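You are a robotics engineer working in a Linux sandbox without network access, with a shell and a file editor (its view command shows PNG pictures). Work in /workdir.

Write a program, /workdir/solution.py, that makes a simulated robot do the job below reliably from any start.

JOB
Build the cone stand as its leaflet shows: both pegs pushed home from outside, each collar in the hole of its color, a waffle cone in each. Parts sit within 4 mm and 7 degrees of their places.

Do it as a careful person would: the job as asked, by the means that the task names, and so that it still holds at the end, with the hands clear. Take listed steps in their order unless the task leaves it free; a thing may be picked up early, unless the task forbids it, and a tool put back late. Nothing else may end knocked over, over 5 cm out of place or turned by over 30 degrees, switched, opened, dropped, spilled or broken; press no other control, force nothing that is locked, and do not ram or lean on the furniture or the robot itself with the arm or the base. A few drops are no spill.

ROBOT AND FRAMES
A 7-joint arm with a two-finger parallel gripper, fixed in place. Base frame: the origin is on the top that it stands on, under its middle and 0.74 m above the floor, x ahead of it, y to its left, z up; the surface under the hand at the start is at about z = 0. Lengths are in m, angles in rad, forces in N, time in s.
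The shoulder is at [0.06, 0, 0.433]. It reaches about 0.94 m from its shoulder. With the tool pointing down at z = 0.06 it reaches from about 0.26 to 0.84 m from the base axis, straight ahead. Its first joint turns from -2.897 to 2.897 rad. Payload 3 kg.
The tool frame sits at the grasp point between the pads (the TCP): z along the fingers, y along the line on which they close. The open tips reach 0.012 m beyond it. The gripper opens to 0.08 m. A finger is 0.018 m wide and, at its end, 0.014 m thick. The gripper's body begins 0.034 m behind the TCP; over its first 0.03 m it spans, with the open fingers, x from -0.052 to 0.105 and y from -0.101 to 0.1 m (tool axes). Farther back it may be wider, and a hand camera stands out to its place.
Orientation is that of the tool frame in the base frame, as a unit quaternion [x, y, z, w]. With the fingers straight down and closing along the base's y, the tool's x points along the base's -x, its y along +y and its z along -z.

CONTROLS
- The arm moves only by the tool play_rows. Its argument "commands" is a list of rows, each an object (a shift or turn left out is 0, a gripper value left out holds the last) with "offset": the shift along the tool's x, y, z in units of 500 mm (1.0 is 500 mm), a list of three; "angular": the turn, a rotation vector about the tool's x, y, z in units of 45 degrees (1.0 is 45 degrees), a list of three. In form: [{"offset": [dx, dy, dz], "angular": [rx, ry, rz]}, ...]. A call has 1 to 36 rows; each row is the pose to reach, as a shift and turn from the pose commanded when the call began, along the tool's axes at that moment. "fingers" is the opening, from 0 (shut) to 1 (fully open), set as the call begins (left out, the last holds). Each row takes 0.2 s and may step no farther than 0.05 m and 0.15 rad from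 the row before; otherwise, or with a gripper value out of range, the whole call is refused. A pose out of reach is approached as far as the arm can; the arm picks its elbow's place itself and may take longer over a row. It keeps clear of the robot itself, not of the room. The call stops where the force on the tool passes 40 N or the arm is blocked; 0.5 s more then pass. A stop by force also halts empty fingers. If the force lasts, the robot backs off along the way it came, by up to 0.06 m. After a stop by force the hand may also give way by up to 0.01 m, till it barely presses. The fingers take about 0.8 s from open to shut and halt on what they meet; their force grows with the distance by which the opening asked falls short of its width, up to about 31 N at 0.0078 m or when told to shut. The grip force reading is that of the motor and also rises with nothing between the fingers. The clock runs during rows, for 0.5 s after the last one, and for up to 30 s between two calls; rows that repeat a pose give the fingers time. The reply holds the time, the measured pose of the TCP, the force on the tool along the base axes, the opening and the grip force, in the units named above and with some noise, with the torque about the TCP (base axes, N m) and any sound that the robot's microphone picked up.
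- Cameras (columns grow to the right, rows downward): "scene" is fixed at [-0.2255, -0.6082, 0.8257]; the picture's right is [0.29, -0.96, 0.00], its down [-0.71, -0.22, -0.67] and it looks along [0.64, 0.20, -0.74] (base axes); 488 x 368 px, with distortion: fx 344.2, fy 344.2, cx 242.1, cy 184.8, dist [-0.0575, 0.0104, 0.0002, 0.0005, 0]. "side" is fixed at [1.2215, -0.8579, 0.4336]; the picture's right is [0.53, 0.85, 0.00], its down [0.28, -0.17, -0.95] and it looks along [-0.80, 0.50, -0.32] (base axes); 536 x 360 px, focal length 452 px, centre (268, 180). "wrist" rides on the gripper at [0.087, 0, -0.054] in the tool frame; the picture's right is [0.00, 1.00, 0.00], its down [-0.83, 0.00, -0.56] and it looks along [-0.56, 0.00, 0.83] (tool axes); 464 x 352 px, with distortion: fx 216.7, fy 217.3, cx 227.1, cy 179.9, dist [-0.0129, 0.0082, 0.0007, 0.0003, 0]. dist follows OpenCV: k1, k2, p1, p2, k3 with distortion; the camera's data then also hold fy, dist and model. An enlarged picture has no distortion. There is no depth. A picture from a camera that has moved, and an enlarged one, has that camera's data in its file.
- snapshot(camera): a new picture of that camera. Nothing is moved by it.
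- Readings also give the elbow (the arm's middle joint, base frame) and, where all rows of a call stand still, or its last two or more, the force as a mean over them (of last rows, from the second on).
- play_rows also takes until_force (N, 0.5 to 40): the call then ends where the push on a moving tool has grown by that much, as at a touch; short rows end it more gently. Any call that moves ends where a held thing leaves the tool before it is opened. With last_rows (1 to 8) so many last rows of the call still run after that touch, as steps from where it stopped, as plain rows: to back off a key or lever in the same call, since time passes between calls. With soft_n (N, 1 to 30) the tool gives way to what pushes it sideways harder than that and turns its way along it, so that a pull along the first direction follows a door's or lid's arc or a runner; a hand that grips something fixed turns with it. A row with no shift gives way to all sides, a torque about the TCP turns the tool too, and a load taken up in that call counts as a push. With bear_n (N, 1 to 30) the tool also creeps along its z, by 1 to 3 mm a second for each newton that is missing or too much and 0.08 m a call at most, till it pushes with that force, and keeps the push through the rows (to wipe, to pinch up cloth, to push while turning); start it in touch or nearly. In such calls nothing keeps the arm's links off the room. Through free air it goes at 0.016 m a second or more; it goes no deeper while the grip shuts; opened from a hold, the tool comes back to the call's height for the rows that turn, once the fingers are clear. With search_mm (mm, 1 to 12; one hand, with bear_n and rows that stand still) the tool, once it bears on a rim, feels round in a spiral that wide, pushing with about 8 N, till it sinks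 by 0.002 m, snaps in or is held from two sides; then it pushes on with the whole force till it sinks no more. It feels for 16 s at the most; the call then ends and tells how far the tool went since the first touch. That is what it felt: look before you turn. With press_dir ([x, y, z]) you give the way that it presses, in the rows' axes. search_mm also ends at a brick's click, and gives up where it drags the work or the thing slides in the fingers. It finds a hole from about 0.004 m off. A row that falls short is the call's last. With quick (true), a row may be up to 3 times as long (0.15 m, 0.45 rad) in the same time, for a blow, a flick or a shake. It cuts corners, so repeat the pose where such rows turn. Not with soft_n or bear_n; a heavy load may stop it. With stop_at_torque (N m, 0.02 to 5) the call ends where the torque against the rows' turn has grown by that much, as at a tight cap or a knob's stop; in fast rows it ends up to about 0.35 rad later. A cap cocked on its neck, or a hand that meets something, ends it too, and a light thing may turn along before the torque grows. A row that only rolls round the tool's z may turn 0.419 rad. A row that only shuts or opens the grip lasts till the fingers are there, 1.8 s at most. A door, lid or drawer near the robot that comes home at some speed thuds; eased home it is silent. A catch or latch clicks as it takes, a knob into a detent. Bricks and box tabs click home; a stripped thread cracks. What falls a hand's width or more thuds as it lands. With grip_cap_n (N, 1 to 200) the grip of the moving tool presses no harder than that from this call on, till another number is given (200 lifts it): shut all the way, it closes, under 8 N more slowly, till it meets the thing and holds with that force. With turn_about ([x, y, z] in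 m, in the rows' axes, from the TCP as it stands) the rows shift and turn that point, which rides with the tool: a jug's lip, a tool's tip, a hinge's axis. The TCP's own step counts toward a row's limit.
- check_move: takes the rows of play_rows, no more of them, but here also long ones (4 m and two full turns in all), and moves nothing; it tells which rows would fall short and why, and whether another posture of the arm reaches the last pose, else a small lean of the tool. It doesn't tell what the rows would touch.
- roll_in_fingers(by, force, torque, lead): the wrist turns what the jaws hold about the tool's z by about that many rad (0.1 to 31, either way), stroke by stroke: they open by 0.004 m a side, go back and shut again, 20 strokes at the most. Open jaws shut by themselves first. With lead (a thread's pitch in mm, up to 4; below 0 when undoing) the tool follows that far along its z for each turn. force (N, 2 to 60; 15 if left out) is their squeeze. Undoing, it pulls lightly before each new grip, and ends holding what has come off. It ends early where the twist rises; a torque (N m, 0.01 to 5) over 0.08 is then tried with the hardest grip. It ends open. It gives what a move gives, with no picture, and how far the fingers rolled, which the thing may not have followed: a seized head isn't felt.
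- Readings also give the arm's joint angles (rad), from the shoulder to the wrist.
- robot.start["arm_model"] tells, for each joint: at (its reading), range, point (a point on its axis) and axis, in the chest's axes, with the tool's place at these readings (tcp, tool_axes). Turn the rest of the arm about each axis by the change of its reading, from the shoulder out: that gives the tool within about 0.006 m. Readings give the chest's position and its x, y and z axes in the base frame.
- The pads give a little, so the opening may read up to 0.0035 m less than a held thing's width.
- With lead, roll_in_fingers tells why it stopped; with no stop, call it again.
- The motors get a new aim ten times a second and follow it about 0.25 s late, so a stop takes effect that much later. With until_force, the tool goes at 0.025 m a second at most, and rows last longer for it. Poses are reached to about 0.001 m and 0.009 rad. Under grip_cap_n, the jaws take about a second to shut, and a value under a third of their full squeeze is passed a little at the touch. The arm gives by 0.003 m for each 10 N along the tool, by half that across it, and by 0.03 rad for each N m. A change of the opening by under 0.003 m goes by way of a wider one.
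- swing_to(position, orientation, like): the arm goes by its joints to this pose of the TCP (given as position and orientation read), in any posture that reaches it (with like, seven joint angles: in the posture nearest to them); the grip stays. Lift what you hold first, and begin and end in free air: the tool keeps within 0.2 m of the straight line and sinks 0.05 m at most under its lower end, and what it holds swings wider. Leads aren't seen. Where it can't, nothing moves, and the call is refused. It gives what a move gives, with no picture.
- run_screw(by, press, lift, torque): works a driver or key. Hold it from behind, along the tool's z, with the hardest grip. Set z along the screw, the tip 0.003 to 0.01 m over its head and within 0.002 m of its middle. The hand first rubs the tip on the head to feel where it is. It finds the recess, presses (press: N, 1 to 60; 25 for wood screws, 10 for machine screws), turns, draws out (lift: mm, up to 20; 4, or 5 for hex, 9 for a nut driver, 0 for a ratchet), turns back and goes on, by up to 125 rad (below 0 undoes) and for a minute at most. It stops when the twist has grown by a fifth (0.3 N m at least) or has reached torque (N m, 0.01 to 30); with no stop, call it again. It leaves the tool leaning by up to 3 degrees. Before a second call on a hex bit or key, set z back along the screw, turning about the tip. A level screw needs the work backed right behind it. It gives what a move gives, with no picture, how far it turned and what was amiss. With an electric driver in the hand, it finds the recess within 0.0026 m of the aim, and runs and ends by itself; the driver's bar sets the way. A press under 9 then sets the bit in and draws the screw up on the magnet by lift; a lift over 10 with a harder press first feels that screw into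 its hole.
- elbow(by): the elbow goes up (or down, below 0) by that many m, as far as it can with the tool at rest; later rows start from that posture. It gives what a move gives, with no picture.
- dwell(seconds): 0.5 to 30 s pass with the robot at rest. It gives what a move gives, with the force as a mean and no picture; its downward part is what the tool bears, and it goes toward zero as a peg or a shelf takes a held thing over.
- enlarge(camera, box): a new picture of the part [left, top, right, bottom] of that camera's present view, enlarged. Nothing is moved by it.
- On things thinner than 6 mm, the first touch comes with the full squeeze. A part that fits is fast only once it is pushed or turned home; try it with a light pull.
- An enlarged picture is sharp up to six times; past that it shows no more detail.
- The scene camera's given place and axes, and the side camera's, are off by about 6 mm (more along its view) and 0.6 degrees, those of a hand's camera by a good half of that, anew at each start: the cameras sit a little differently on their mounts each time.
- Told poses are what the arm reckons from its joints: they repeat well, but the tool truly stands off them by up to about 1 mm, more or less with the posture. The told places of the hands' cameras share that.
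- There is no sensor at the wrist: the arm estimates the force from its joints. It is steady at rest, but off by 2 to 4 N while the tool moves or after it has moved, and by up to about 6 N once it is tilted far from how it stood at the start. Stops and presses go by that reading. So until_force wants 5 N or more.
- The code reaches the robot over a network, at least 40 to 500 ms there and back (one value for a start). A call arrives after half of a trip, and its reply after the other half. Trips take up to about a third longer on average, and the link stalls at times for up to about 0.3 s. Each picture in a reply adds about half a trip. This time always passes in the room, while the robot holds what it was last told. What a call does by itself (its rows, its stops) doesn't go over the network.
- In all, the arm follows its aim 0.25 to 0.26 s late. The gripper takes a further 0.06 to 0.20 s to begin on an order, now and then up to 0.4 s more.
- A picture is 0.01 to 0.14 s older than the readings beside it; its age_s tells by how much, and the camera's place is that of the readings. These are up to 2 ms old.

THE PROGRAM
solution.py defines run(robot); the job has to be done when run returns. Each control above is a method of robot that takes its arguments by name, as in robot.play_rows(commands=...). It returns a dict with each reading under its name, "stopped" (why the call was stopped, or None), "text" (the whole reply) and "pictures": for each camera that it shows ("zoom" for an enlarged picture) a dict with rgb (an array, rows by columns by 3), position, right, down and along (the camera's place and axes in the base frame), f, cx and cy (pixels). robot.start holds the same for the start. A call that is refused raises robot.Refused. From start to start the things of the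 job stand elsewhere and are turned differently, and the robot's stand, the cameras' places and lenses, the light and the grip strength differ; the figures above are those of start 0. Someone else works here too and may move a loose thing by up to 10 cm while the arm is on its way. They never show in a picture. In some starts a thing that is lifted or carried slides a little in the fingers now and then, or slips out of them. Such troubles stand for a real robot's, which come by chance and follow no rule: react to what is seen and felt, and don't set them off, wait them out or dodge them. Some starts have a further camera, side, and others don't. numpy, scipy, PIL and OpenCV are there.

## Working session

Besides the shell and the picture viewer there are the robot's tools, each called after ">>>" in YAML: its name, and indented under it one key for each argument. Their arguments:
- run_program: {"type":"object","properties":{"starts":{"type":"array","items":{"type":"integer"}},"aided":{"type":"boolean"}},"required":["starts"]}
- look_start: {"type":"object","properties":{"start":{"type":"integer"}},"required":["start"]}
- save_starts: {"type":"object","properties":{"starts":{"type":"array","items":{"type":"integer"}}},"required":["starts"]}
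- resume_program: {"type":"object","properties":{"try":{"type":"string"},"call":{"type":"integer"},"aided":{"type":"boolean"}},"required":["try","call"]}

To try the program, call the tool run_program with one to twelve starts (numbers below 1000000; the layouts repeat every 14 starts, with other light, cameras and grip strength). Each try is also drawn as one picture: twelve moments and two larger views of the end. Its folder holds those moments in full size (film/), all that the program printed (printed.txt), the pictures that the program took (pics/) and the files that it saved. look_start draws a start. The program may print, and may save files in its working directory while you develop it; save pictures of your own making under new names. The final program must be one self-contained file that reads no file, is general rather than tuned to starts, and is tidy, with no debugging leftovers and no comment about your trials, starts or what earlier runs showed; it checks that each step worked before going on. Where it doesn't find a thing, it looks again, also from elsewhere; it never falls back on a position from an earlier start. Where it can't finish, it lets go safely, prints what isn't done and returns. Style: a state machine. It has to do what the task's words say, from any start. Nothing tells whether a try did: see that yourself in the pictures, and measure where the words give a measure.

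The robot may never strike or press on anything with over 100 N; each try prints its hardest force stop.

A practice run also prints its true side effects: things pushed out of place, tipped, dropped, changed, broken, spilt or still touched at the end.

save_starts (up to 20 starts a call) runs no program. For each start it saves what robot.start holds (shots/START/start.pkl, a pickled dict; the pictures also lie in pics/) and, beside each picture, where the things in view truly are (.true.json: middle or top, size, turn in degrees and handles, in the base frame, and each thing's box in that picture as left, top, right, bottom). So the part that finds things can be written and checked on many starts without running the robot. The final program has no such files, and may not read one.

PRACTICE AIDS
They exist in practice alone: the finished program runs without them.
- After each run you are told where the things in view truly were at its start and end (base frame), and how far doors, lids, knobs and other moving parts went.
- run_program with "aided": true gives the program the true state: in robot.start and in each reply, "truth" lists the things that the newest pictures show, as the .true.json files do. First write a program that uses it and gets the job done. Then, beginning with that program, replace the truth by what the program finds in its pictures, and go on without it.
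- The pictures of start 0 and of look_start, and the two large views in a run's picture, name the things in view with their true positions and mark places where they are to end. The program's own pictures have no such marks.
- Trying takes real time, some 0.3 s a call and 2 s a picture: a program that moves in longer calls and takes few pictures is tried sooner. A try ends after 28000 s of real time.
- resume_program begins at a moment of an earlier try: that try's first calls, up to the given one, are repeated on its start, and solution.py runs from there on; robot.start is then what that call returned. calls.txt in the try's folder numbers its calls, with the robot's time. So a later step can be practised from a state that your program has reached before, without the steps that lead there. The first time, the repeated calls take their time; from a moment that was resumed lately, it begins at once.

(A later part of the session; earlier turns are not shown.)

```bash
cd /workdir; cat src/g_builder.py
```

```text
# ---------------------------------------------------------------- the state machine

HOVER = 60 * MM
FIRM = np.array([0.4 * MM, 0.4 * MM, 0.3 * MM, 0.007, 0.005, 0.007])
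SLID = np.array([3 * MM, 0.5 * MM, 3 * MM, 0.02, 0.08, 0.02])
FOOT_LEEWAY = np.array([30 * MM, 30 * MM, 1 * MM, 0.002, 0.002, 0.5])
MOVED = (5 * MM, 6 * DEG)
TRIES_PER_SLOT, MOST_TROUBLES = 12, 40

# The shut fingers against the head of a peg, in the peg's frame.
PEG_PUSH = pose((-27 * MM, 0, 15 * MM)) @ DOWN


def box_round(point, radius, height):
    return point * (1, 1, 0) + grid((-radius, radius), (-radius, radius), (0, height))


def outline(thing, margin):
    """The corners of a box round the thing."""
    corners = thing.shape.corners
    return carry(thing.pose, corners + margin * np.sign(corners - thing.shape.middle))


class Builder:
    """Each state is a method that does one step and returns the next state.

    search and calibrate find everything.  Then, slot by slot: choose, plan, inspect, pick, carry, align,
    insert, release, (for a peg) push_home, check.  A part that has to be turned over goes through these
    twice, and is set down on the table in between.  review looks at the whole stand, and any Trouble
    leads to recover.
    """

    def __init__(self, robot):
        self.arm, self.world = Arm(robot), World()
        self.mount, self.white, self.calibrations = np.eye(4), None, 0
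        self.slot = self.part = self.move = None
        self.holding = self.interim = False
        self.visited, self.tries = set(), Counter()

    def build(self):
        state = self.search
        while state:
            try:
                state = state()
            except (Trouble, self.arm.robot.Refused) as trouble:
                print(f'{state.__name__}: {trouble}')
                state = None if state == self.finish else self.recover
        undone = [slot.name for slot in SLOTS if self.world.back is None or not self.world.filled(slot)]
        print('Not done: ' + ', '.join(undone) if undone else 'The cone stand is built.')

    def exhausted(self, what, limit):
        self.tries[what] += 1
        return self.tries[what] > limit

    # ---- moving and looking

    def planner(self, *left_out):
        world, load = self.world, None
        if self.holding:
            left_out, load = (self.part,), Thing(self.part.shape, inverse(self.move.grasp))
        ceiling = 0 if self.holding and not world.missing() else LOOSE_TALLEST
        return Planner(self.arm.chain, Relief(world.known(*left_out), world.back), load, ceiling)

    def travel(self, tool, opening=None):
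        """Goes up, across, and as far down toward a pose as is safe all round."""
        arm = self.arm
        posture = arm.chain.solve(tool[None])[0][0]
        across, clear = self.planner().route(arm.tool, arm.joints, tool, posture)
        options = {} if opening is None else {'fingers': min(float(opening) / FULL_OPENING, 1.0)}
        if not arm.sweep([(arm.tool, across[0]), across, (across[-1], clear)], **options):
            height = TALLEST + (0.15 if self.holding else 0.06)
            arm.rise_to(height)
            arm.swing(raised(tool, max(height - tool[2, 3], 0)), posture)
            arm.glide(clear)

    def approach(self, tool):
        """Lines up over a pose and goes down to it, ready to stop at a touch."""
        arm = self.arm
        distance, angle = apart(arm.tool, tool)
        aside, height = norm((tool - arm.tool)[:2, 3]), arm.tool[2, 3] - tool[2, 3]
        if distance < 0.4 * MM and angle < 0.4 * DEG:
            return
        if aside > 8 * MM or angle > 6 * DEG:
            self.travel(tool)
        elif aside > 2 * MM and height > 10 * MM:
            arm.glide(raised(tool, height))
        if arm.feel(tool, 7 if self.holding else 10) > 4 * MM:
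            raise Trouble(f'the way is not free ({arm.stopped})')

    def look(self, points):
        arm = self.arm
        picture = arm.photograph(points)
        if self.holding:
            self.part.pose = arm.tool @ inverse(self.move.grasp)
        view = View(picture, self.mount, self.white, Thing(Shape(fingers(arm.width, arm.width + 2 * MM, 1)), arm.tool))
        self.white = view.white
        return view

    def look_from(self, point, radius, distance, yaw, slant):
        """Looks at a patch of the table; yaw is the way to face, from the line behind the trays if that is known."""
        yaws = yaw + span(0.6, 0.3) + (0 if self.world.back is None else heading(self.world.back))
        tool = self.planner().outlook(point, distance, self.arm.seat, self.arm.joints, yaws, slant)
        self.travel(tool, None if self.holding else FULL_OPENING)
        return self.look(box_round(point, radius, 0.12))

    def look_round(self, point):
        """Fits the loose things round a point anew, and takes those that are gone for lost; True if all is as it was."""
        world, same = self.world, True
        view = self.look(box_round(point, 0.13, 0.1))
        for item in world.known(*world.built_in(), *[self.part] * self.holding):
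            before = item.pose
            if norm((middle(item) - point)[:2]) < 0.2:
                if world.confirm([view], item, STEADY) is False:
                    self.lose(item)
                same &= item.pose is not None and np.less(deviation(item, before), MOVED).all()
        return same

    def lose(self, item):
        item.lose()
        self.visited.clear()
        return self.search

    def target(self):
        """Where the held part is to go, and the way from there to where it starts to go in."""
        if self.interim:
            return self.move.goal, 20 * MM * UP
        goal = aligned(Thing(self.slot.shape, self.world.goal(self.slot)), self.move.goal)
        return goal, self.world.base()[:3, :3] @ self.slot.entry

    def confirm_supports(self, view):
        """Fits anew what the slot's part is to rest on; if any of that is gone, it is taken for lost."""
        world = self.world
        for item in filter(None, map(world.occupant, self.slot.supports)) if self.slot.supports else [world.foot]:
            if world.confirm([view], item, STEADY if item is world.foot else SEATED) is False:
                self.lose(item)
                return False
        return True

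    # ---- finding everything

    def lookouts(self):
        """Patches of the table (point, radius) and the items to seek in each, the likeliest first."""
        world, missing = self.world, self.world.missing()
        scene = self.arm.robot.start['pictures']['scene']
        centre = np.array(scene['position']) - np.array(scene['along']) * scene['position'][2] / scene['along'][2]
        if world.foot.pose is None and world.back is None:
            ring = carry(spin(2, np.array([1, -1, 2, -2, 3, -3]) * 35 * DEG), centre[None])[:, 0]
            return [(point, 0.4, [world.foot]) for point in (centre, *ring)]
        frame = world.foot.pose if world.back is None else world.back @ pose((0, -0.18, 0))
        sweep = carry(frame, np.outer((-0.31, 0.31, 0), (1, 0, 0)))
        if world.back is None:
            return [(point, 0.24, world.trays) for point in sweep]
        patches = [(middle(Thing(item.shape, item.last)) * (1, 1, 0), 0.1 + item.shape.radius, missing)
                   for item in missing if item.last is not None]
        for tray, shapes in zip(world.trays[::-1], ((CONE, *COLLARS.values()), (DISH, UPRIGHT, RACK, PEG))):
            unseen = [item for item in missing if item.last is None and item.shape in shapes]
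            patches += [(middle(tray), 0.15, unseen)] if unseen and tray.pose is not None else []
        return patches + [(point, 0.24, missing) for point in sweep]

    def search(self):
        """Looks at one more patch for what is missing: at each patch from ahead first, then from the sides."""
        world = self.world
        if world.back is None and all(tray.pose is not None for tray in world.trays):
            world.chart()
        if world.foot.pose is not None and self.calibrations < (1 if world.back is None else 2):
            return self.calibrate
        if not world.missing():
            return self.carry if self.holding else self.choose
        for yaw in (0, 90, -90):
            for point, radius, items in self.lookouts():
                key = (yaw, radius, *np.round(point[:2] / 0.05))
                if key not in self.visited:
                    self.visited.add(key)
                    view = self.look_from(point, radius, min(0.1 + 1.7 * radius, 0.5), yaw * DEG, 0.15)
                    for tray in world.trays if world.back is not None else ():
                        if tray.pose is not None and norm(middle(tray) - point) < 0.2:
                            world.confirm([view], tray, LYING)
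                    world.find(view, [item for item in items if item.pose is None], yaw != 0)
                    return self.search
        print('Something cannot be found.')
        return self.give_up

    def calibrate(self):
        """Fits the foot and the camera's seat on the hand to views from all round: from high up, later from closer."""
        foot, distance = self.world.foot, 0.4 if self.world.back is None else 0.27
        views = [self.look_from(middle(foot), 0.14, distance, yaw * DEG, 0.45) for yaw in (140, 50, -40, -130)]
        self.world.single_out(views, foot)
        reaches = (12, 9, 6, 4, 2.5, 1.5, 1, 1) if not self.calibrations else (4, 2.5, 1.5, 1, 1)
        match = fit(views, foot, FOOT_LEEWAY, reaches=reaches, mount=True)
        if min(judge([view], Thing(FOOT, match.pose)).support for view in views) < 0.6:
            return self.give_up if self.exhausted('calibration', 3) else self.lose(foot)
        foot.pose, self.mount = match.pose, inverse(views[0].told) @ views[0].camera
        self.arm.reconcile()
        self.calibrations += 1
        return self.search

    # ---- one part after the other

    def choose(self):
        world = self.world
        self.slot = next((slot for slot in SLOTS if not world.filled(slot) and not world.built_on(slot)), None)
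        return self.plan if self.slot else self.review

    def plan(self):
        """Picks a part for the slot, with a grasp that takes it there, or else to where it can be gripped anew."""
        world, slot = self.world, self.slot
        if self.exhausted(slot, TRIES_PER_SLOT):
            return self.give_up
        self.part, self.interim = world.occupant(slot), False
        if self.part and slot.shape is PEG:
            return self.push_home
        goal, built_in = world.goal(slot), world.built_in()
        spare = [part for part in world.parts if part.shape is slot.shape and part not in built_in]
        spare = [self.part] if self.part else sorted(spare, key=lambda part: deviation(part, goal))
        for self.interim in (False, True):
            for self.part in spare:
                planner = self.planner(self.part)
                if self.interim:
                    spots = planner.spots(slot.shape, world.places(), (middle(self.part) + goal[:3, 3]) / 2)
                    self.move = planner.detour(self.part, goal, *spots)
                else:
                    self.move = planner.direct(self.part, goal)
                if self.move:
                    return self.inspect
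        print(f'There is no way to grip the {slot.name}.')
        return self.give_up

    def inspect(self):
        """From above the part, makes sure that it and the things round it still are where they were."""
        self.travel(raised(self.part.pose @ self.move.grasp, HOVER), self.move.width + SPARE)
        return self.pick if self.look_round(middle(self.part)) else self.search

    def pick(self):
        arm, world, part, move = self.arm, self.world, self.part, self.move
        before, in_slot = part.pose, part is world.occupant(self.slot)
        self.approach(raised(before @ move.grasp, HOVER))
        if not world.confirm([self.look(outline(part, 10 * MM))], part, SEATED if in_slot else LYING):
            return self.lose(part)
        if np.greater(deviation(part, before), MOVED).any() or world.filled(self.slot):
            return self.choose
        grasp = aligned(part, before) @ move.grasp
        self.approach(grasp)
        arm.stay(6, fingers=0.0, grip_cap_n=part.shape.squeeze)
        if not max(move.width - 7 * MM, 0.4 * move.width) < arm.width < move.width + 5 * MM:
            raise Trouble(f'the fingers did not close on the part for the {self.slot.name}')
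        off = inverse(grasp) @ arm.tool  # the pads centre and square the part, the rest of this stays
        self.move = move._replace(grasp=move.grasp @ pose(off[:3, 3] * (1, 0, 1), rotvec(off) * (0, 1, 0)))
        self.holding, self.tries['mishaps'] = True, 0
        if not in_slot:
            arm.glide(raised(arm.tool, 22 * MM), 8 * MM)
        elif arm.feel(pose(world.base()[:3, :3] @ self.slot.entry) @ arm.tool, 10) > 4 * MM:
            raise Trouble(f'the {self.slot.name} does not come out')
        return self.carry

    def carry(self):
        goal, entry = self.target()
        self.travel(pose(entry) @ goal @ self.move.grasp)
        return self.align

    def find_in_hand(self, view):
        """Measures how the part lies in the fingers; True if it was seen.  A slide has to show clearly."""
        tool, part = self.arm.tool, self.part
        self.world.single_out([view], part)
        match = fit([view], part, FIRM, tool)
        for reach, turn in ((3 * MM, 0.06), (9 * MM, 0.2), (24 * MM, 0.7)):
            if match.support < 0.85 - 10 * reach:
                slid = fit([view], narrow_down(view, part, (reach, 0, reach, 0, turn, 0), tool), SLID, tool)
                clearly = np.greater(deviation(Thing(part.shape, slid.pose), match.pose), (2 * MM, 2.5 * DEG)).any()
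                match = slid if clearly and merit(slid) > merit(match) + 0.07 + 3 * reach else match
        if match.support < 0.35:
            return False
        part.pose, self.move = match.pose, self.move._replace(grasp=inverse(match.pose) @ tool)
        return True

    def align(self):
        """Looks at the part in the hand and at its place, and brings it to where it starts to go in."""
        arm, part = self.arm, self.part
        for _ in range(5):
            frames = (self.target()[0], arm.tool @ inverse(self.move.grasp))
            view = self.look(np.vstack([outline(Thing(part.shape, frame), 25 * MM) for frame in frames]))
            if arm.width < 0.4 * self.move.width or not self.find_in_hand(view):
                raise Trouble('the part is not in the hand as it should be')
            if not self.interim and not self.confirm_supports(view):
                return self.search
            goal, entry = self.target()
            if self.planner().put(self.move, goal[None], goal[None]) is None:
                return self.redirect
            start = pose(entry) @ goal @ self.move.grasp
            near = np.less(apart(arm.tool, start), (3 * MM, 2.5 * DEG)).all()
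            self.approach(start)
            if near:
                break
        return self.insert

    def redirect(self):
        """The part cannot go in as it is now held: turns it about, or else sets it down."""
        if self.exhausted((self.slot, 'redirect'), 6):
            return self.finish
        goals = self.world.goal(self.slot) @ self.part.shape.twins
        move = None if self.interim else self.planner().put(self.move, goals, goals)
        if move is None:
            return self.set_aside
        self.move = move
        return self.carry

    def set_aside(self):
        """Chooses a free place on the table for the held part."""
        planner = self.planner()
        move = planner.put(self.move, *planner.spots(self.part.shape, self.world.places(), self.arm.tool[:3, 3]))
        if move is None:
            return self.finish
        self.move, self.interim = move, True
        return self.carry

    def insert(self):
        arm, slot = self.arm, self.slot
        goal, entry = self.target()
        seat, way = goal @ self.move.grasp, unit(entry)
        if self.interim:
            arm.feel(seat, 6)
            return self.release

        def short():
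            return (arm.tool - seat)[:3, 3] @ way

        arm.feel(pose(-slot.press * way) @ seat, 8 if slot.press > 0 else 6)
        if short() > slot.short and slot.press > 0 and arm.width > 0.4 * self.move.width:
            arm.stay(2, bear_n=10, search_mm=4, press_dir=(-way @ arm.tool[:3, :3]).tolist())
        if short() <= slot.short:
            return self.release
        arm.feel(pose((norm(entry) + 15 * MM - short()) * way) @ arm.tool, 15)
        raise Trouble(f'the {slot.name} did not go in')

    def release(self):
        self.part.pose = self.move.rest if self.interim else self.target()[0]
        self.arm.open(self.move.width + SPARE)
        self.holding = False
        self.arm.glide(raised(self.arm.tool, HOVER), 15 * MM)
        return self.push_home if self.part.shape is PEG and not self.interim else self.check

    def push_home(self):
        """Pushes the peg with the shut fingers.  Unheld, it does not bind in its hole; the frame gives a little."""
        arm, goal = self.arm, self.world.goal(self.slot)
        tools = goal @ PEG_PUSH @ spin(2, np.array([0, np.pi]))
        touch = tools[apart(arm.tool, tools)[1].argmin()]
        start, end = (pose(goal[:3, 0] * way * MM) @ touch for way in (-20, 3.5))
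        self.travel(start, 0.0)
        self.approach(start)
        arm.feel(end, 7)
        arm.sweep([(arm.tool, start), (start, raised(start, HOVER))], 15 * MM)
        arm.open(0.04)
        return self.check

    def check(self):
        """Sees where the part has come to lie."""
        view = self.look(outline(self.part, 25 * MM))
        if not self.world.confirm([view], self.part, LYING if self.interim else SEATED, 20 * MM):
            return self.lose(self.part)
        return self.choose if self.interim or self.confirm_supports(view) else self.search

    # ---- the end, and troubles

    def review(self):
        """Measures every part of the stand from two sides."""
        world = self.world
        if self.exhausted('review', 3):
            return self.finish
        centre = raised(world.base(), 0.08)[:3, 3]
        views = [self.look_from(centre, 0.14, 0.33, yaw * DEG, 0.75) for yaw in (115, 65)]
        for item in [world.foot] + world.built_in():
            if world.confirm(views, item, STEADY if item is world.foot else SEATED) is False:
                return self.lose(item)
        return self.finish if all(world.filled(slot) or world.built_on(slot) for slot in SLOTS) else self.choose

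    def recover(self):
        """Gets clear, and finds out afresh where the part and the things round it are."""
        arm, world, part = self.arm, self.world, self.part
        if self.exhausted('troubles', MOST_TROUBLES):
            return self.finish
        arm.stay(4)
        if self.holding and arm.width > 0.4 * self.move.width:
            return self.set_aside if self.exhausted('mishaps', 2) else self.carry
        if self.holding:
            part.pose, self.holding = arm.tool @ inverse(self.move.grasp), False
            self.lose(part)
        elif self.move and 1 * MM < arm.width < self.move.width + 6 * MM:
            arm.open(self.move.width + SPARE)
        arm.rise_to(0.22)
        if part and part.pose is not None and part not in world.built_in():
            self.lose(part)
        return self.search

    def give_up(self):
        self.tries['troubles'] = MOST_TROUBLES
        return self.set_aside if self.holding else self.finish

    def finish(self):
        """Sets down anything still held, and takes the hand clear."""
        arm = self.arm
        if self.holding:
            arm.feel(raised(arm.tool, -arm.tool[2, 3]), 6)
            arm.open(arm.width + SPARE)
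            self.holding, self.part.pose = False, None
        arm.rise_to(TALLEST + 0.05)


def run(robot):
    Builder(robot).build()
```

```bash
cd /workdir; cat src/a_head.py src/d_arm.py src/f_world.py; cat dev/hook.py
```

```text
"""Builds the cone stand as its leaflet shows.

The parts are found with the wrist camera by fitting their models to the pictures.  Grasps and paths are
planned on a height map of everything that was found.  A state machine (Builder) takes the parts in the
leaflet's order, and looks at each one before it is gripped, in the hand, and again in its place.
Lengths are in m and angles in rad, except in the part models, which are in mm.
"""
from collections import Counter, namedtuple
from functools import cached_property, lru_cache

import cv2
import numpy as np
from scipy.spatial.transform import Rotation

MM = 1e-3
DEG = np.pi / 180
UP = np.array([0.0, 0.0, 1.0])


class Trouble(Exception):
    """A step did not go as planned."""


# ---------------------------------------------------------------- poses (4 x 4, singly or in stacks)

def pose(at=(0, 0, 0), turn=(0, 0, 0)):
    """The pose with this origin and this rotation vector."""
    at, turn = np.broadcast_arrays(np.asarray(at, float), np.asarray(turn, float))
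    result = np.zeros(at.shape[:-1] + (4, 4))
    result[..., :3, :3] = Rotation.from_rotvec(turn.reshape(-1, 3).copy()).as_matrix().reshape(at.shape + (3,))
    result[..., :3, 3] = at
    result[..., 3, 3] = 1
    return result


def spin(axis, angle):
    """Turns about the x, y or z axis (0, 1 or 2)."""
    return pose(turn=np.multiply.outer(angle, np.eye(3)[axis]))


def from_axes(at, x, y, z):
    result = pose(at)
    result[:3, :3] = Rotation.from_matrix(np.column_stack([x, y, z])).as_matrix()
    return result


def inverse(frame):
    return np.linalg.inv(frame)


def rotvec(frame):
    return Rotation.from_matrix(frame[..., :3, :3]).as_rotvec()


def carry(frame, points):
    """Points given in the frame (or in each of a stack of frames), in the frame's parent."""
    return points @ frame[..., :3, :3].swapaxes(-1, -2) + frame[..., None, :3, 3]


def apart(first, second):
    """The distance and the angle between two poses."""
    step = inverse(first) @ second
    return norm(step[..., :3, 3]), norm(rotvec(step))


def between(first, second, shares):
    """Poses on the straight way from the first to the second."""
    step = inverse(first) @ second
    return first @ pose(shares[:, None] * step[..., :3, 3], shares[:, None] * rotvec(step))


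def paced(chain, step, turn=0.14):
    """Poses along a chain of poses, at most a step and a turn apart, that start and end gently."""
    chain = np.array(chain)
    distances, angles = apart(chain[:-1], chain[1:])
    efforts = np.r_[0, np.cumsum(np.maximum(distances / step, angles / turn) + 1e-9)]
    ramp = np.arange(np.ceil(efforts[-1]) + 2 if efforts[-1] > 0.1 else 1) + 1
    shares = np.cumsum(np.minimum(np.minimum(ramp, ramp[::-1]), 3))
    marks = np.interp(shares / shares[-1] * efforts[-1], efforts, np.arange(len(chain)))
    links = np.minimum(marks.astype(int), len(chain) - 2)
    return between(chain[links], chain[links + 1], marks - links)


def raised(frame, height):
    return pose(np.multiply.outer(height, UP)) @ frame


def heading(frame):
    return np.arctan2(frame[..., 1, 0] - frame[..., 0, 1], frame[..., 0, 0] + frame[..., 1, 1])


def norm(vectors):
    return np.linalg.norm(vectors, axis=-1)


def unit(vectors):
    return vectors / (norm(vectors)[..., None] + 1e-12)


def span(reach, step):
    """Evenly spaced values from -reach to reach, zero among them."""
    return np.linspace(-reach, reach, 2 * int(np.ceil(reach / step - 1e-9)) + 1)


def grid(*axes):
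    return np.stack(np.meshgrid(*axes, indexing='ij'), -1).reshape(-1, len(axes))


def some(rows, count):
    """At most so many of the rows, taken from all over."""
    return rows[np.sort(np.random.default_rng(0).permutation(len(rows))[:count])]


# ---------------------------------------------------------------- the arm

DOWN = spin(1, np.pi)
FULL_OPENING = 80 * MM


class Chain:
    """The arm's kinematics, for stacks of postures."""

    USUAL = np.array([0, 0.2, 0, 2.2, 0, 0.8, -0.8])
    READINESS = np.array([1, 1, 0.5, 1, 1, 1, 1])
    BALL = 60 * MM * unit(grid((-1, 0, 1), (-1, 0, 1), (-1, -0.4, 0)))

    def __init__(self, start):
        model = start['arm_model']
        axes = unit(np.array(model['axis']))
        across = unit(np.cross(axes, (0.3, 0.5, 0.8)))
        frames = [from_axes(at, x, np.cross(z, x), z) for at, x, z in zip(model['point'], across, axes)]
        frames.append(from_axes(model['tcp'], *model['tool_axes']))
        self.links = inverse(np.array([np.eye(4)] + frames[:-1])) @ frames
        self.links[0] = from_axes(start['chest position'], *start['chest axes']) @ self.links[0]
        self.at = np.array(model['at'])
        self.low, self.high = np.array(model['range']).T
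        self.low[3] = max(self.low[3], 0.5)  # the elbow is never stretched

    def frames(self, joints):
        """The frames of the seven joints (their z is the axis) and of the tool."""
        frames = np.empty((8, len(joints), 4, 4))
        frames[0] = self.links[0]
        for k, angle in enumerate((joints - self.at).T[..., None]):
            x, y, cosine, sine = frames[k, ..., 0].copy(), frames[k, ..., 1].copy(), np.cos(angle), np.sin(angle)
            frames[k, ..., 0], frames[k, ..., 1] = cosine * x + sine * y, cosine * y - sine * x
            frames[k + 1] = (frames[k].reshape(-1, 4) @ self.links[k + 1]).reshape(-1, 4, 4)
        return frames

    def bulk(self, frames):
        """Points on the underside of the wrist and the forearm."""
        wrist, flange = frames[4, :, :3, 3], frames[6, :, :3, 3]
        forearm, bracket, ahead = frames[4:7, :, :3, 2]
        centres = [wrist + out * bracket - back * forearm
                   for out, back in ((0, 0), (0.075, 0), (0.075, 0.09), (0.05, 0.18), (0, 0.27))]
        centres += [flange - back * ahead for back in (0.03, 0.11)]
        return (np.stack(centres, 1)[:, :, None] + self.BALL).reshape(len(wrist), -1, 3)

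    def solve(self, tools):
        """Elbow-up postures for tool poses, and how awkward each is (infinite where there is none)."""
        joints = np.tile(self.USUAL, (len(tools), 1))
        joints[:, 0] = np.arctan2(*(tools - self.links[0])[:, 1::-1, 3].T)
        joints[:, 6] += heading(inverse(self.frames(joints)[7]) @ tools)
        unsolved = np.arange(len(tools))
        for _ in range(25):
            frames, goals = self.frames(joints[unsolved]), tools[unsolved]
            turn = np.cross(frames[7, :, :3, :3], goals[:, :3, :3], axis=1).sum(2) / 2
            error = np.c_[(goals - frames[7])[:, :3, 3], 0.3 * turn]
            axes = frames[:7, :, :3, 2] * self.READINESS[:, None, None]
            slopes = np.dstack([np.cross(axes, (frames[7] - frames[:7])[..., :3, 3]), 0.3 * axes]).swapaxes(0, 1)
            pull = np.linalg.solve(slopes.swapaxes(1, 2) @ slopes + 1e-4 * np.eye(6), error[..., None])
            change = (slopes @ pull)[..., 0] * self.READINESS
            joints[unsolved] += change / np.maximum(1, np.abs(change).max(1, keepdims=True) / 0.35)
            unsolved = unsolved[norm(error) > 1 * MM]
            if not len(unsolved):
                break
        centre = (self.low[6] + self.high[6]) / 2
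        joints[:, 6] = (joints[:, 6] - centre + np.pi) % (2 * np.pi) + centre - np.pi
        room = np.minimum(joints - self.low, self.high - joints)
        awkward = (np.maximum(0.4 - room, 0) ** 2).sum(1) * 25 + 0.3 * joints[:, 4] ** 2 + 0.03 * (joints[:, 6] - centre) ** 2
        awkward[room.min(1) < 0.1] = awkward[unsolved] = np.inf
        return joints, awkward


class Arm:
    """Moves the tool and takes pictures.  Poses are kept in the frame in which the camera's place is told."""

    def __init__(self, robot):
        self.robot, self.chain = robot, Chain(robot.start)
        self.drift = np.zeros(3)
        self.note(robot.start)
        self.lens = robot.start['pictures']['wrist']
        self.seat = inverse(self.tool) @ told_pose(self.lens)
        self.pairs = []

    def note(self, reply):
        self.reading = pose(reply['position'], Rotation.from_quat(reply['orientation']).as_rotvec())
        self.tool = pose(self.drift) @ self.reading
        self.joints, self.width = np.array(reply['joint angles']), reply['gripper_width']
        self.stopped = reply['stopped']

    def reconcile(self):
        """Parts the camera's seat on the hand from the small offset between readings and pictures."""
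        readings, cameras = np.array(self.pairs).swapaxes(0, 1)
        rows = [np.c_[reading[:3, :3], np.eye(3)] for reading in readings] + [np.eye(6)[3:] * 0.2]
        found = np.linalg.lstsq(np.vstack(rows), np.r_[(cameras - readings)[:, :3, 3].ravel(), 0, 0, 0], rcond=None)[0]
        turn = Rotation.from_matrix((inverse(readings) @ cameras)[:, :3, :3]).mean().as_rotvec()
        self.seat, self.drift = pose(found[:3], turn), found[3:]

    def photograph(self, points):
        """An enlarged picture of the wrist camera that takes in the points."""
        local = carry(inverse(self.tool @ self.seat), points)
        size = np.array(np.shape(self.lens['rgb'])[1::-1])
        pixels = (self.lens['cx'], self.lens['cy']) + self.lens['f'] * local[:, :2] / np.maximum(local[:, 2:], 0.01)
        low, high = np.clip([pixels.min(0), pixels.max(0)], 0, size)
        half = size * max(((high - low) / size).max(), 1 / 6) / 2
        centre = np.clip((low + high) / 2, half, size - half)
        box = np.round(np.r_[centre - half, centre + half]).astype(int).tolist()
        picture = self.robot.enlarge(camera='wrist', box=box)['pictures']['zoom']
        self.pairs.append((self.reading, told_pose(picture)))
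        self.tool = told_pose(picture) @ inverse(self.seat)
        return picture

    def follow(self, tools, **options):
        """Runs through the poses; False if it is stopped or falls short."""
        for part in np.array_split(tools, np.ceil(len(tools) / 35)):
            rows = [{'offset': (step[:3, 3] / 0.5).tolist(), 'angular': (rotvec(step) / (45 * DEG)).tolist()}
                    for step in inverse(self.tool) @ part]
            self.note(self.robot.play_rows(commands=rows + rows[-1:], **options))
            if self.stopped or np.greater(apart(self.tool, part[-1]), (10 * MM, 4 * DEG)).any():
                return False
        return True

    def sweep(self, chains, step=40 * MM, **options):
        """Runs along chains of poses in free air; False if it falls short."""
        arrived = self.follow(np.concatenate([paced(chain, step) for chain in chains]), **options)
        if self.stopped:
            raise Trouble(f'the arm was stopped ({self.stopped})')
        return arrived

    def glide(self, tool, step=25 * MM):
        self.sweep([(self.tool, tool)], step)

    def rise_to(self, height):
        if height > self.tool[2, 3]:
            self.glide(raised(self.tool, height - self.tool[2, 3]))

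    def feel(self, tool, force):
        """Goes slowly and straight toward a pose, till it meets this force; tells how far it stayed from it."""
        distance, angle = apart(self.tool, tool)
        count = int(max(distance / (4.8 * MM), angle / 0.04)) + 1
        self.follow(between(self.tool, tool, (np.arange(count) + 1) / count), until_force=force)
        return apart(self.tool, tool)[0]

    def open(self, width):
        self.stay(4, fingers=min(float(width) / FULL_OPENING, 1.0))

    def stay(self, rows, **options):
        self.note(self.robot.play_rows(commands=[{'offset': [0, 0, 0]}] * rows, **options))

    def swing(self, tool, joints):
        try:
            self.note(self.robot.swing_to(position=(tool[:3, 3] - self.drift).tolist(), like=joints.tolist(),
                                          orientation=Rotation.from_matrix(tool[:3, :3]).as_quat().tolist()))
        except self.robot.Refused as refusal:
            raise Trouble(f'the arm cannot get there ({refusal})') from None


# ---------------------------------------------------------------- the stand, and what is known of the table

class Slot:
    """A part's place in the stand.

    at and entry (the way from there to where it starts to go in) are in mm in the foot's frame.  The part
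    rests on its supports and locks further parts in.  It is pressed so far past its place, and may be let
    go so far short of it.
    """

    def __init__(self, name, shape, at, entry, supports=(), locks=(), turn=0, press=1.5, short=2.5):
        self.name, self.shape, self.supports, self.locks = name, shape, supports, (*supports, *locks)
        self.place, self.entry = pose(np.array(at) * MM, (0, 0, turn)), np.array(entry) * MM
        self.press, self.short = press * MM, short * MM


def leaflet():
    """The slots in the order of the leaflet."""
    ends = {-1: 'left', 1: 'right'}
    dishes = [Slot(f'{end} dish', DISH, (s * RECESS_X, 0, 16), (0, 0, 15)) for s, end in ends.items()]
    uprights = {s: Slot(f'{end} upright', UPRIGHT, (s * SLOT_X, 0, 6), (0, 0, 25)) for s, end in ends.items()}
    rack = Slot('rack', RACK, (0, 0, 106), (0, 0, 37), list(uprights.values()), dishes)
    pegs = [Slot(f'{end} peg', PEG, (s * (SLOT_X + 2), 0, 114.2), (s * 26, 0, 0), [uprights[s]], [rack],
                 turn=np.pi * (s > 0), press=0.5) for s, end in ends.items()]
    collars = [Slot(f'{COLOUR_NAMES[tint]} collar', COLLARS[tint], (x, 0, 106.5), (0, 0, 15), [rack], press=1)
               for tint, x in RINGS.items()]
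    cones = [Slot(f'cone in the {collar.name}', CONE, (x, 0, 43), (0, 0, 90), [collar], press=-3, short=14)
             for collar, x in zip(collars, RINGS.values())]
    return dishes + list(uprights.values()) + [rack] + pegs + collars + cones


SLOTS = leaflet()
STEADY = np.array([1.5 * MM, 1.5 * MM, 0.3 * MM, 0.002, 0.002, 0.01])
SEATED = np.array([3 * MM, 3 * MM, 0.4 * MM, 0.02, 0.02, 0.05])


class Item:
    """A thing on the table: its pose (None while unknown), where it last was, and poses that proved wrong."""

    def __init__(self, shape):
        self.shape, self.pose, self.last, self.refuted = shape, None, None, []

    def lose(self):
        self.pose, self.last = None, self.pose
        self.refuted.append(self.last)


class World:
    """The poses of the trays, the foot and the parts, kept up to date from views."""

    def __init__(self):
        self.trays, self.foot = [Item(PART_TRAY), Item(CONE_TRAY)], Item(FOOT)
        self.parts = [Item(slot.shape) for slot in SLOTS]
        self.items = self.trays + [self.foot] + self.parts
        self.back = None  # on the line behind the trays, with y toward the leaflet

    def known(self, *left_out):
        return [item for item in self.items if item.pose is not None and item not in left_out]

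    def missing(self):
        return [item for item in self.items if item.pose is None]

    def base(self):
        """The foot's frame, with its y toward the leaflet."""
        return aligned(Thing(FOOT, self.foot.last if self.foot.pose is None else self.foot.pose), self.back)

    def occupant(self, slot):
        """The part that is at, or on its way into, the slot."""
        for part in self.known():
            if part.shape is slot.shape:
                shift, turn = deviation(part, self.base() @ slot.place)
                if shift < 28 * MM and turn < 30 * DEG:
                    return part
        return None

    def goal(self, slot):
        """The slot's place, shifted along with its supports."""
        place, shifts = self.base() @ slot.place, []
        for support in slot.supports:
            part, frame = self.occupant(support), self.base() @ support.place
            if part:
                joint = np.clip(carry(inverse(frame), place[None, :3, 3]), part.shape.low, part.shape.high)
                shifts.append(carry(aligned(part, frame), joint)[0] - carry(frame, joint)[0])
        return pose(np.mean(shifts, 0) * (1, 1, 0)) @ place if shifts else place

    def filled(self, slot):
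        part = self.occupant(slot)
        return part is not None and np.less(deviation(part, self.goal(slot)), (3.2 * MM, 5.5 * DEG)).all()

    def built_on(self, slot):
        return any(slot in later.locks and self.occupant(later) for later in SLOTS)

    def built_in(self):
        return [part for part in map(self.occupant, SLOTS) if part]

    def settle(self, item, frame):
        """Takes down a new pose; what is built on the foot goes along with it."""
        old = item.last if item.pose is None else item.pose
        if old is not None and len(item.shape.twins) > 1 and not item.shape.round:
            frame = aligned(Thing(item.shape, frame), old)
        if item is self.foot and self.back is not None:
            for part in self.built_in():
                part.pose = frame @ inverse(old) @ part.pose
        item.pose = frame

    def chart(self):
        """Draws the line behind the trays; the lips of both are on that side."""
        first, second = self.trays
        if first.pose[:3, 1] @ second.pose[:3, 1] < 0:
            second.pose = second.pose @ spin(2, np.pi)
        ends = [carry(tray.pose, tray.shape.high[None] * (0, 1, 0))[0] for tray in self.trays]
        along = unit((ends[1] - ends[0]) * (1, 1, 0))
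        along *= np.sign(along @ first.pose[:3, 0])
        self.back = from_axes(np.mean(ends, 0), along, np.cross(UP, along), UP) @ pose((0, 5 * MM, 0))

    def places(self):
        """Points over the table, on and between the trays, well away from its front edge."""
        return carry(self.back, grid(span(0.38, 0.02), span(0.1, 0.02) - 0.185, [0]))[:, :2]

    def floor(self, item, anywhere):
        """A function that gives places the heights at which the item is laid out, or else may lie anywhere."""
        table = self.foot.pose[2, 3] if self.foot.pose is not None else 0.0
        relief = Relief(self.known(item), self.back) if item in self.parts else None

        def heights(places):
            places = np.c_[places, np.full(len(places), table)]
            if relief is None:
                return places
            for tray in self.trays:
                if tray.pose is not None:
                    inside = (np.abs(carry(inverse(tray.pose), places)[:, :2]) < tray.shape.high[:2]).all(1)
                    places[inside, 2] = table + TRAY_TOP + item.shape.lift
            tops = np.c_[places[:, :2], relief.under(places)]
            ahead = carry(inverse(self.back), places)[:, 1] < 0
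            return np.vstack([places, tops[anywhere & ahead & (np.abs(tops - places)[:, 2] > 3 * MM)]])

        return heights

    def single_out(self, views, item):
        """Has the views reckon with everything else being in the item's way."""
        for view in views:
            view.blockers = self.known(item)

    def confirm(self, views, item, leeway, reach=10 * MM):
        """Fits the item again near its pose.  True if it is there, False if not, None if it is out of sight."""
        self.single_out(views, item)
        match = fit(views, item, leeway)
        if match.seen < 0.12:
            return None
        if match.support < 0.7:
            shifted = locate(views[0], item, reach, 12 * DEG)
            start = Thing(item.shape, max(match, shifted, key=merit).pose)
            others = [fit(views, start, leeway)]
            if item in self.parts:
                others.append(fit(views, start, FREE, reaches=(6, 4, 2.5, 1.5, 1, 1)))
            for other in others:
                match = other if merit(other) > merit(match) + 0.08 else match
        if match.support < 0.35 or match.colour < 0.2:
            return False
        self.settle(item, match.pose)
        return True

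    def find(self, view, items, thorough):
        """Seeks missing items in a view.  If thorough, they may lie in any way, and in poses that proved wrong."""
        found = []
        for shape, count in Counter(item.shape for item in items).items():
            item = next(item for item in items if item.shape is shape)
            self.single_out([view], item)
            anywhere = item.last is not None or thorough
            floor = self.floor(item, anywhere)
            for k, rest in enumerate(shape.rests if anywhere else shape.rests[:1]):
                found += [(merit(match) * (0.8 if k else 1), shape, match.pose)
                          for match in discover(view, shape, rest, floor, count + 3)]
            for slot in SLOTS if item.last is not None else ():
                if slot.shape is shape and not self.occupant(slot):
                    match = fit([view], Thing(shape, self.goal(slot)), FREE, reaches=(6, 4, 2.5, 1.5, 1, 1))
                    found.append((merit(match), shape, match.pose))
        for _, shape, frame in sorted(found, key=lambda entry: -entry[0]):
            item = next((item for item in items if item.shape is shape and item.pose is None), None)
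            if item and self.credible(view, item, frame, thorough):
                self.settle(item, frame)

    def credible(self, view, item, frame, thorough):
        """Whether the item may well be in this pose, given the view and all that is known."""
        thing = Thing(item.shape, frame)
        if not thorough and any(np.less(deviation(thing, wrong), (4 * MM, 6 * DEG)).all() for wrong in item.refuted[:-1]):
            return False
        for other in self.known(item):
            if (item in self.parts) == (other in self.parts):
                local = carry(inverse(other.pose) @ frame, item.shape.points)
                inside = ((local > other.shape.low + 2 * MM) & (local < other.shape.high - 2 * MM)).all(1)
                if inside.mean() > 0.4:
                    return False
        self.single_out([view], item)
        match = judge([view], thing)
        return merit(match) > (0.33 if item in self.trays else 0.4)




# ======== development hook
import pickle, time, os, traceback
_LOG=open('dev.txt','w'); _REC=[]; _T0=time.process_time()
np.set_printoptions(suppress=True,linewidth=200,precision=1)
NAMES={FOOT:'foot',DISH:'dish',UPRIGHT:'upright',PEG:'peg',RACK:'rack',CONE:'cone',PART_TRAY:'ptray',CONE_TRAY:'ctray',**{COLLARS[t]:COLOUR_NAMES[t] for t in RINGS}}
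SHAPES={v:k for k,v in NAMES.items()}
TNAMES={'slate foot':'foot','drip dish':'dish','upright':'upright','locking peg':'peg','cone rack':'rack','waffle cone':'cone','cone collar':'collar'}
def log(*a): print(*a,file=_LOG,flush=True)
class Spy:
    def __init__(s,robot): s.r=robot; s.n=0; s.start=robot.start; s.Refused=robot.Refused; s.truth=None; s.pics=0; s.old={}
    def __getattr__(s,name):
        def call(**kw):
            r=getattr(s.r,name)(**kw); s.n+=1
            if name=='enlarge':
                s.truth=r.get('truth'); s.pics+=1; s.pic=r['pictures']['zoom']
                for t in s.truth or ():
                    old=s.old.setdefault(t['name'],[]); c=np.array(t['centre'])
                    if s.pics>1 and not any(norm(c-o)<0.0035 for o in old): log('     TRUTH',t['name'],c*1e3,'yaw',t['yaw'],'tilt',t['tilt'])
                    if not any(norm(c-o)<0.0035 for o in old): old.append(c)
            else:
                extra=[l for l in r['text'].split('\n') if l.split(':')[0] not in ('clock','position','orientation','contact_force','moment','gripper_width','finger_force','joint angles','elbow','chest position','chest axes',"joints allow a turn about the tool's z of") and not l.startswith('mean force')]
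                o=' '.join('%s=%s'%(k[:5],'%.2f'%v if isinstance(v,float) else v) for k,v in kw.items() if k not in('commands','press_dir','like','orientation','position'))
                log('   #%d t%.0f'%(s.n,r['clock']),name if name!='play_rows' else len(kw['commands']),o or '',np.array(r['position'])*1e3,'F',np.array(r['contact_force']),'w%.1f'%(r['gripper_width']*1e3),'q357 %.1f %.1f %.1f %.1f'%tuple(np.array(r['joint angles'])[[2,4,5,6]]),('STOP '+str(r['stopped'])[:150]) if r['stopped'] else '',' | '.join(x[:170] for x in extra))
            return r
        return call
def _truth(B,thing):
    T=B.arm.robot.truth
    if not T or thing.pose is None: return ''
    n=NAMES[thing.shape]; n='collar' if thing.shape in COLLARS.values() else n
    C=[t for t in T if TNAMES.get(t['name'])==n]
    if not C: return ''
    m=middle(thing)-B.arm.drift; t=min(C,key=lambda t:norm(m-t['centre']))
    yaw=np.degrees(np.arctan2(thing.pose[1,0],thing.pose[0,0]))
    return 'ERR %s yaw %.1f tilt %.1f/%s'%((m-t['centre'])*1e3,(yaw-t['yaw']+90)%180-90,np.degrees(np.arccos(np.clip(thing.pose[2,2],-1,1))),t['tilt'])
_last={}
_judge=judge
def judge(views,thing):
    m=_judge(views,thing); _last[thing.pose.tobytes()]=m; return m
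def _m(item):
    m=_last.get(item.pose.tobytes()) if item.pose is not None else None
    return 'sup %.2f col %.2f seen %.2f'%m[1:] if m else ''
def _state(B):
    w=B.world
    return dict(items=[(i.pose,i.last,i.refuted) for i in w.items],back=w.back,mount=B.mount,white=B.white,cal=B.calibrations,seat=B.arm.seat,drift=B.arm.drift,
        slot=SLOTS.index(B.slot) if B.slot else None,part=w.items.index(B.part) if B.part else None,move=tuple(B.move) if B.move else None,holding=B.holding,interim=B.interim,tool=B.arm.tool,width=B.arm.width,joints=B.arm.joints)
def _restore(B,s):
    w=B.world
    for i,(p,l,r) in zip(w.items,s['items']): i.pose,i.last,i.refuted=p,l,list(r)
    w.back,B.mount,B.white,B.calibrations,B.arm.seat,B.arm.drift=s['back'],s['mount'],s['white'],s['cal'],s['seat'],s['drift']
    B.slot=None if s['slot'] is None else SLOTS[s['slot']]; B.part=None if s['part'] is None else w.items[s['part']]
    B.move=s['move'] and Move(*s['move']); B.holding,B.interim=s['holding'],s['interim']; B.arm.tool,B.arm.width,B.arm.joints=s['tool'],s['width'],s['joints']
def _wrap(B):
    R=B.arm.robot
    def state(name):
        f=getattr(B,name)
        def g():
            _REC.append(('state',name,R.n,_state(B)))
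            log('== %s #%d cpu%.0f %s%s'%(name,R.n,time.process_time()-_T0,B.slot.name if B.slot else '',' (interim)' if B.interim else ''))
            try: nxt=f()
            except Trouble as e: log('!! TROUBLE',e); raise
            if name=='plan' and B.move and nxt==B.inspect:
                a,b=B.part.pose@B.move.grasp,B.move.goal@B.move.grasp
                log('   plan',NAMES[B.part.shape],'interim' if B.interim else '','w%.0f'%(B.move.width*1e3),*['%s tilt %.0f cam %.0f'%(t[:3,3]*1e3,np.degrees(np.arccos(-t[2,2]*0.999999))*np.sign(t[2,0]),np.degrees(np.arctan2(t[1,0],t[0,0]))) for t in (a,b)])
            if name=='calibrate': log('   mount',B.mount[:3,3]*1e3,rotvec(B.mount)*1e3,'drift',B.arm.drift*1e3,'seat',B.arm.seat[:3,3]*1e3,_m(B.world.foot),_truth(B,B.world.foot))
            return nxt
        g.__name__=name; setattr(B,name,g)
    for n in 'search calibrate choose plan inspect pick carry align redirect set_aside insert release push_home check review recover give_up finish'.split(): state(n)
    look=B.look
    def look2(points):
        v=look(points); v.n=R.pics; _REC.append(('view',R.pics,dict(R.pic),_state(B),R.truth)); log('   pic %d #%d f%.0f'%(R.pics,R.n,v.f)); return v
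    B.look=look2
    confirm=B.world.confirm
    def confirm2(views,item,*a):
        before=item.pose; r=confirm(views,item,*a); _REC.append(('fit',views[-1].n,NAMES[item.shape],before,item.pose,r))
        log('     %s %s %s d %s %.1f %s'%(NAMES[item.shape],r,_m(item),(middle(item)-middle(Thing(item.shape,before)))*1e3,deviation(item,before)[1]/DEG,_truth(B,item))); return r
    B.world.confirm=confirm2
    find=B.world.find
    def find2(view,items,*a):
        find(view,items,*a)
        for i in items:
            if i.pose is not None: _REC.append(('fit',view.n,NAMES[i.shape],i.pose,i.pose,True)); log('     found',NAMES[i.shape],middle(i)*1e3,_m(i),_truth(B,i))
        log('     missing',[NAMES[i.shape] for i in items if i.pose is None])
    B.world.find=find2
    fih=B.find_in_hand
    def fih2(view):
        before,g=B.part.pose,B.move.grasp; r=fih(view); d=inverse(B.move.grasp)@g; _REC.append(('fit',view.n,NAMES[B.part.shape],before,B.part.pose,r))
        log('     in hand %s %s d %s %s %s'%(r,_m(B.part),d[:3,3]*1e3,rotvec(d)/DEG,_truth(B,B.part))); return r
    B.find_in_hand=fih2
def run(robot):
    R=Spy(robot); resumed=None
    if 'arm_model' not in robot.start:
        rec=pickle.load(open('/workdir/runs/%s/rec.pkl'%RESUME[0],'rb')); R.start=rec[0]; R.n=RESUME[1]
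        resumed=[e for e in rec[1:] if e[0]=='state' and e[2]==RESUME[1] and (len(RESUME)<3 or e[1]==RESUME[2])][0]
    _REC.append({k:v for k,v in R.start.items()})
    B=Builder(R); _wrap(B)
    if resumed:
        _restore(B,resumed[3]); B.arm.reading=pose(-B.arm.drift)@B.arm.tool; first=[getattr(B,resumed[1])]; search=B.search
        def search2(): return (first.pop() if first else search)()
        search2.__name__='search'; B.search=search2
    try: B.build()
    except Exception: log(traceback.format_exc()); raise
    finally:
        pickle.dump(_REC,open('rec.pkl','wb'))
        if B.world.back is not None:
            for s in SLOTS:
                p=B.world.occupant(s)
                if p: d=deviation(p,B.world.base()@s.place); log('END',s.name,'%.1f mm %.1f deg'%(d[0]*1e3,d[1]/DEG))
        print('cpu %.0f calls %d pics %d'%(time.process_time()-_T0,R.n,R.pics))
```

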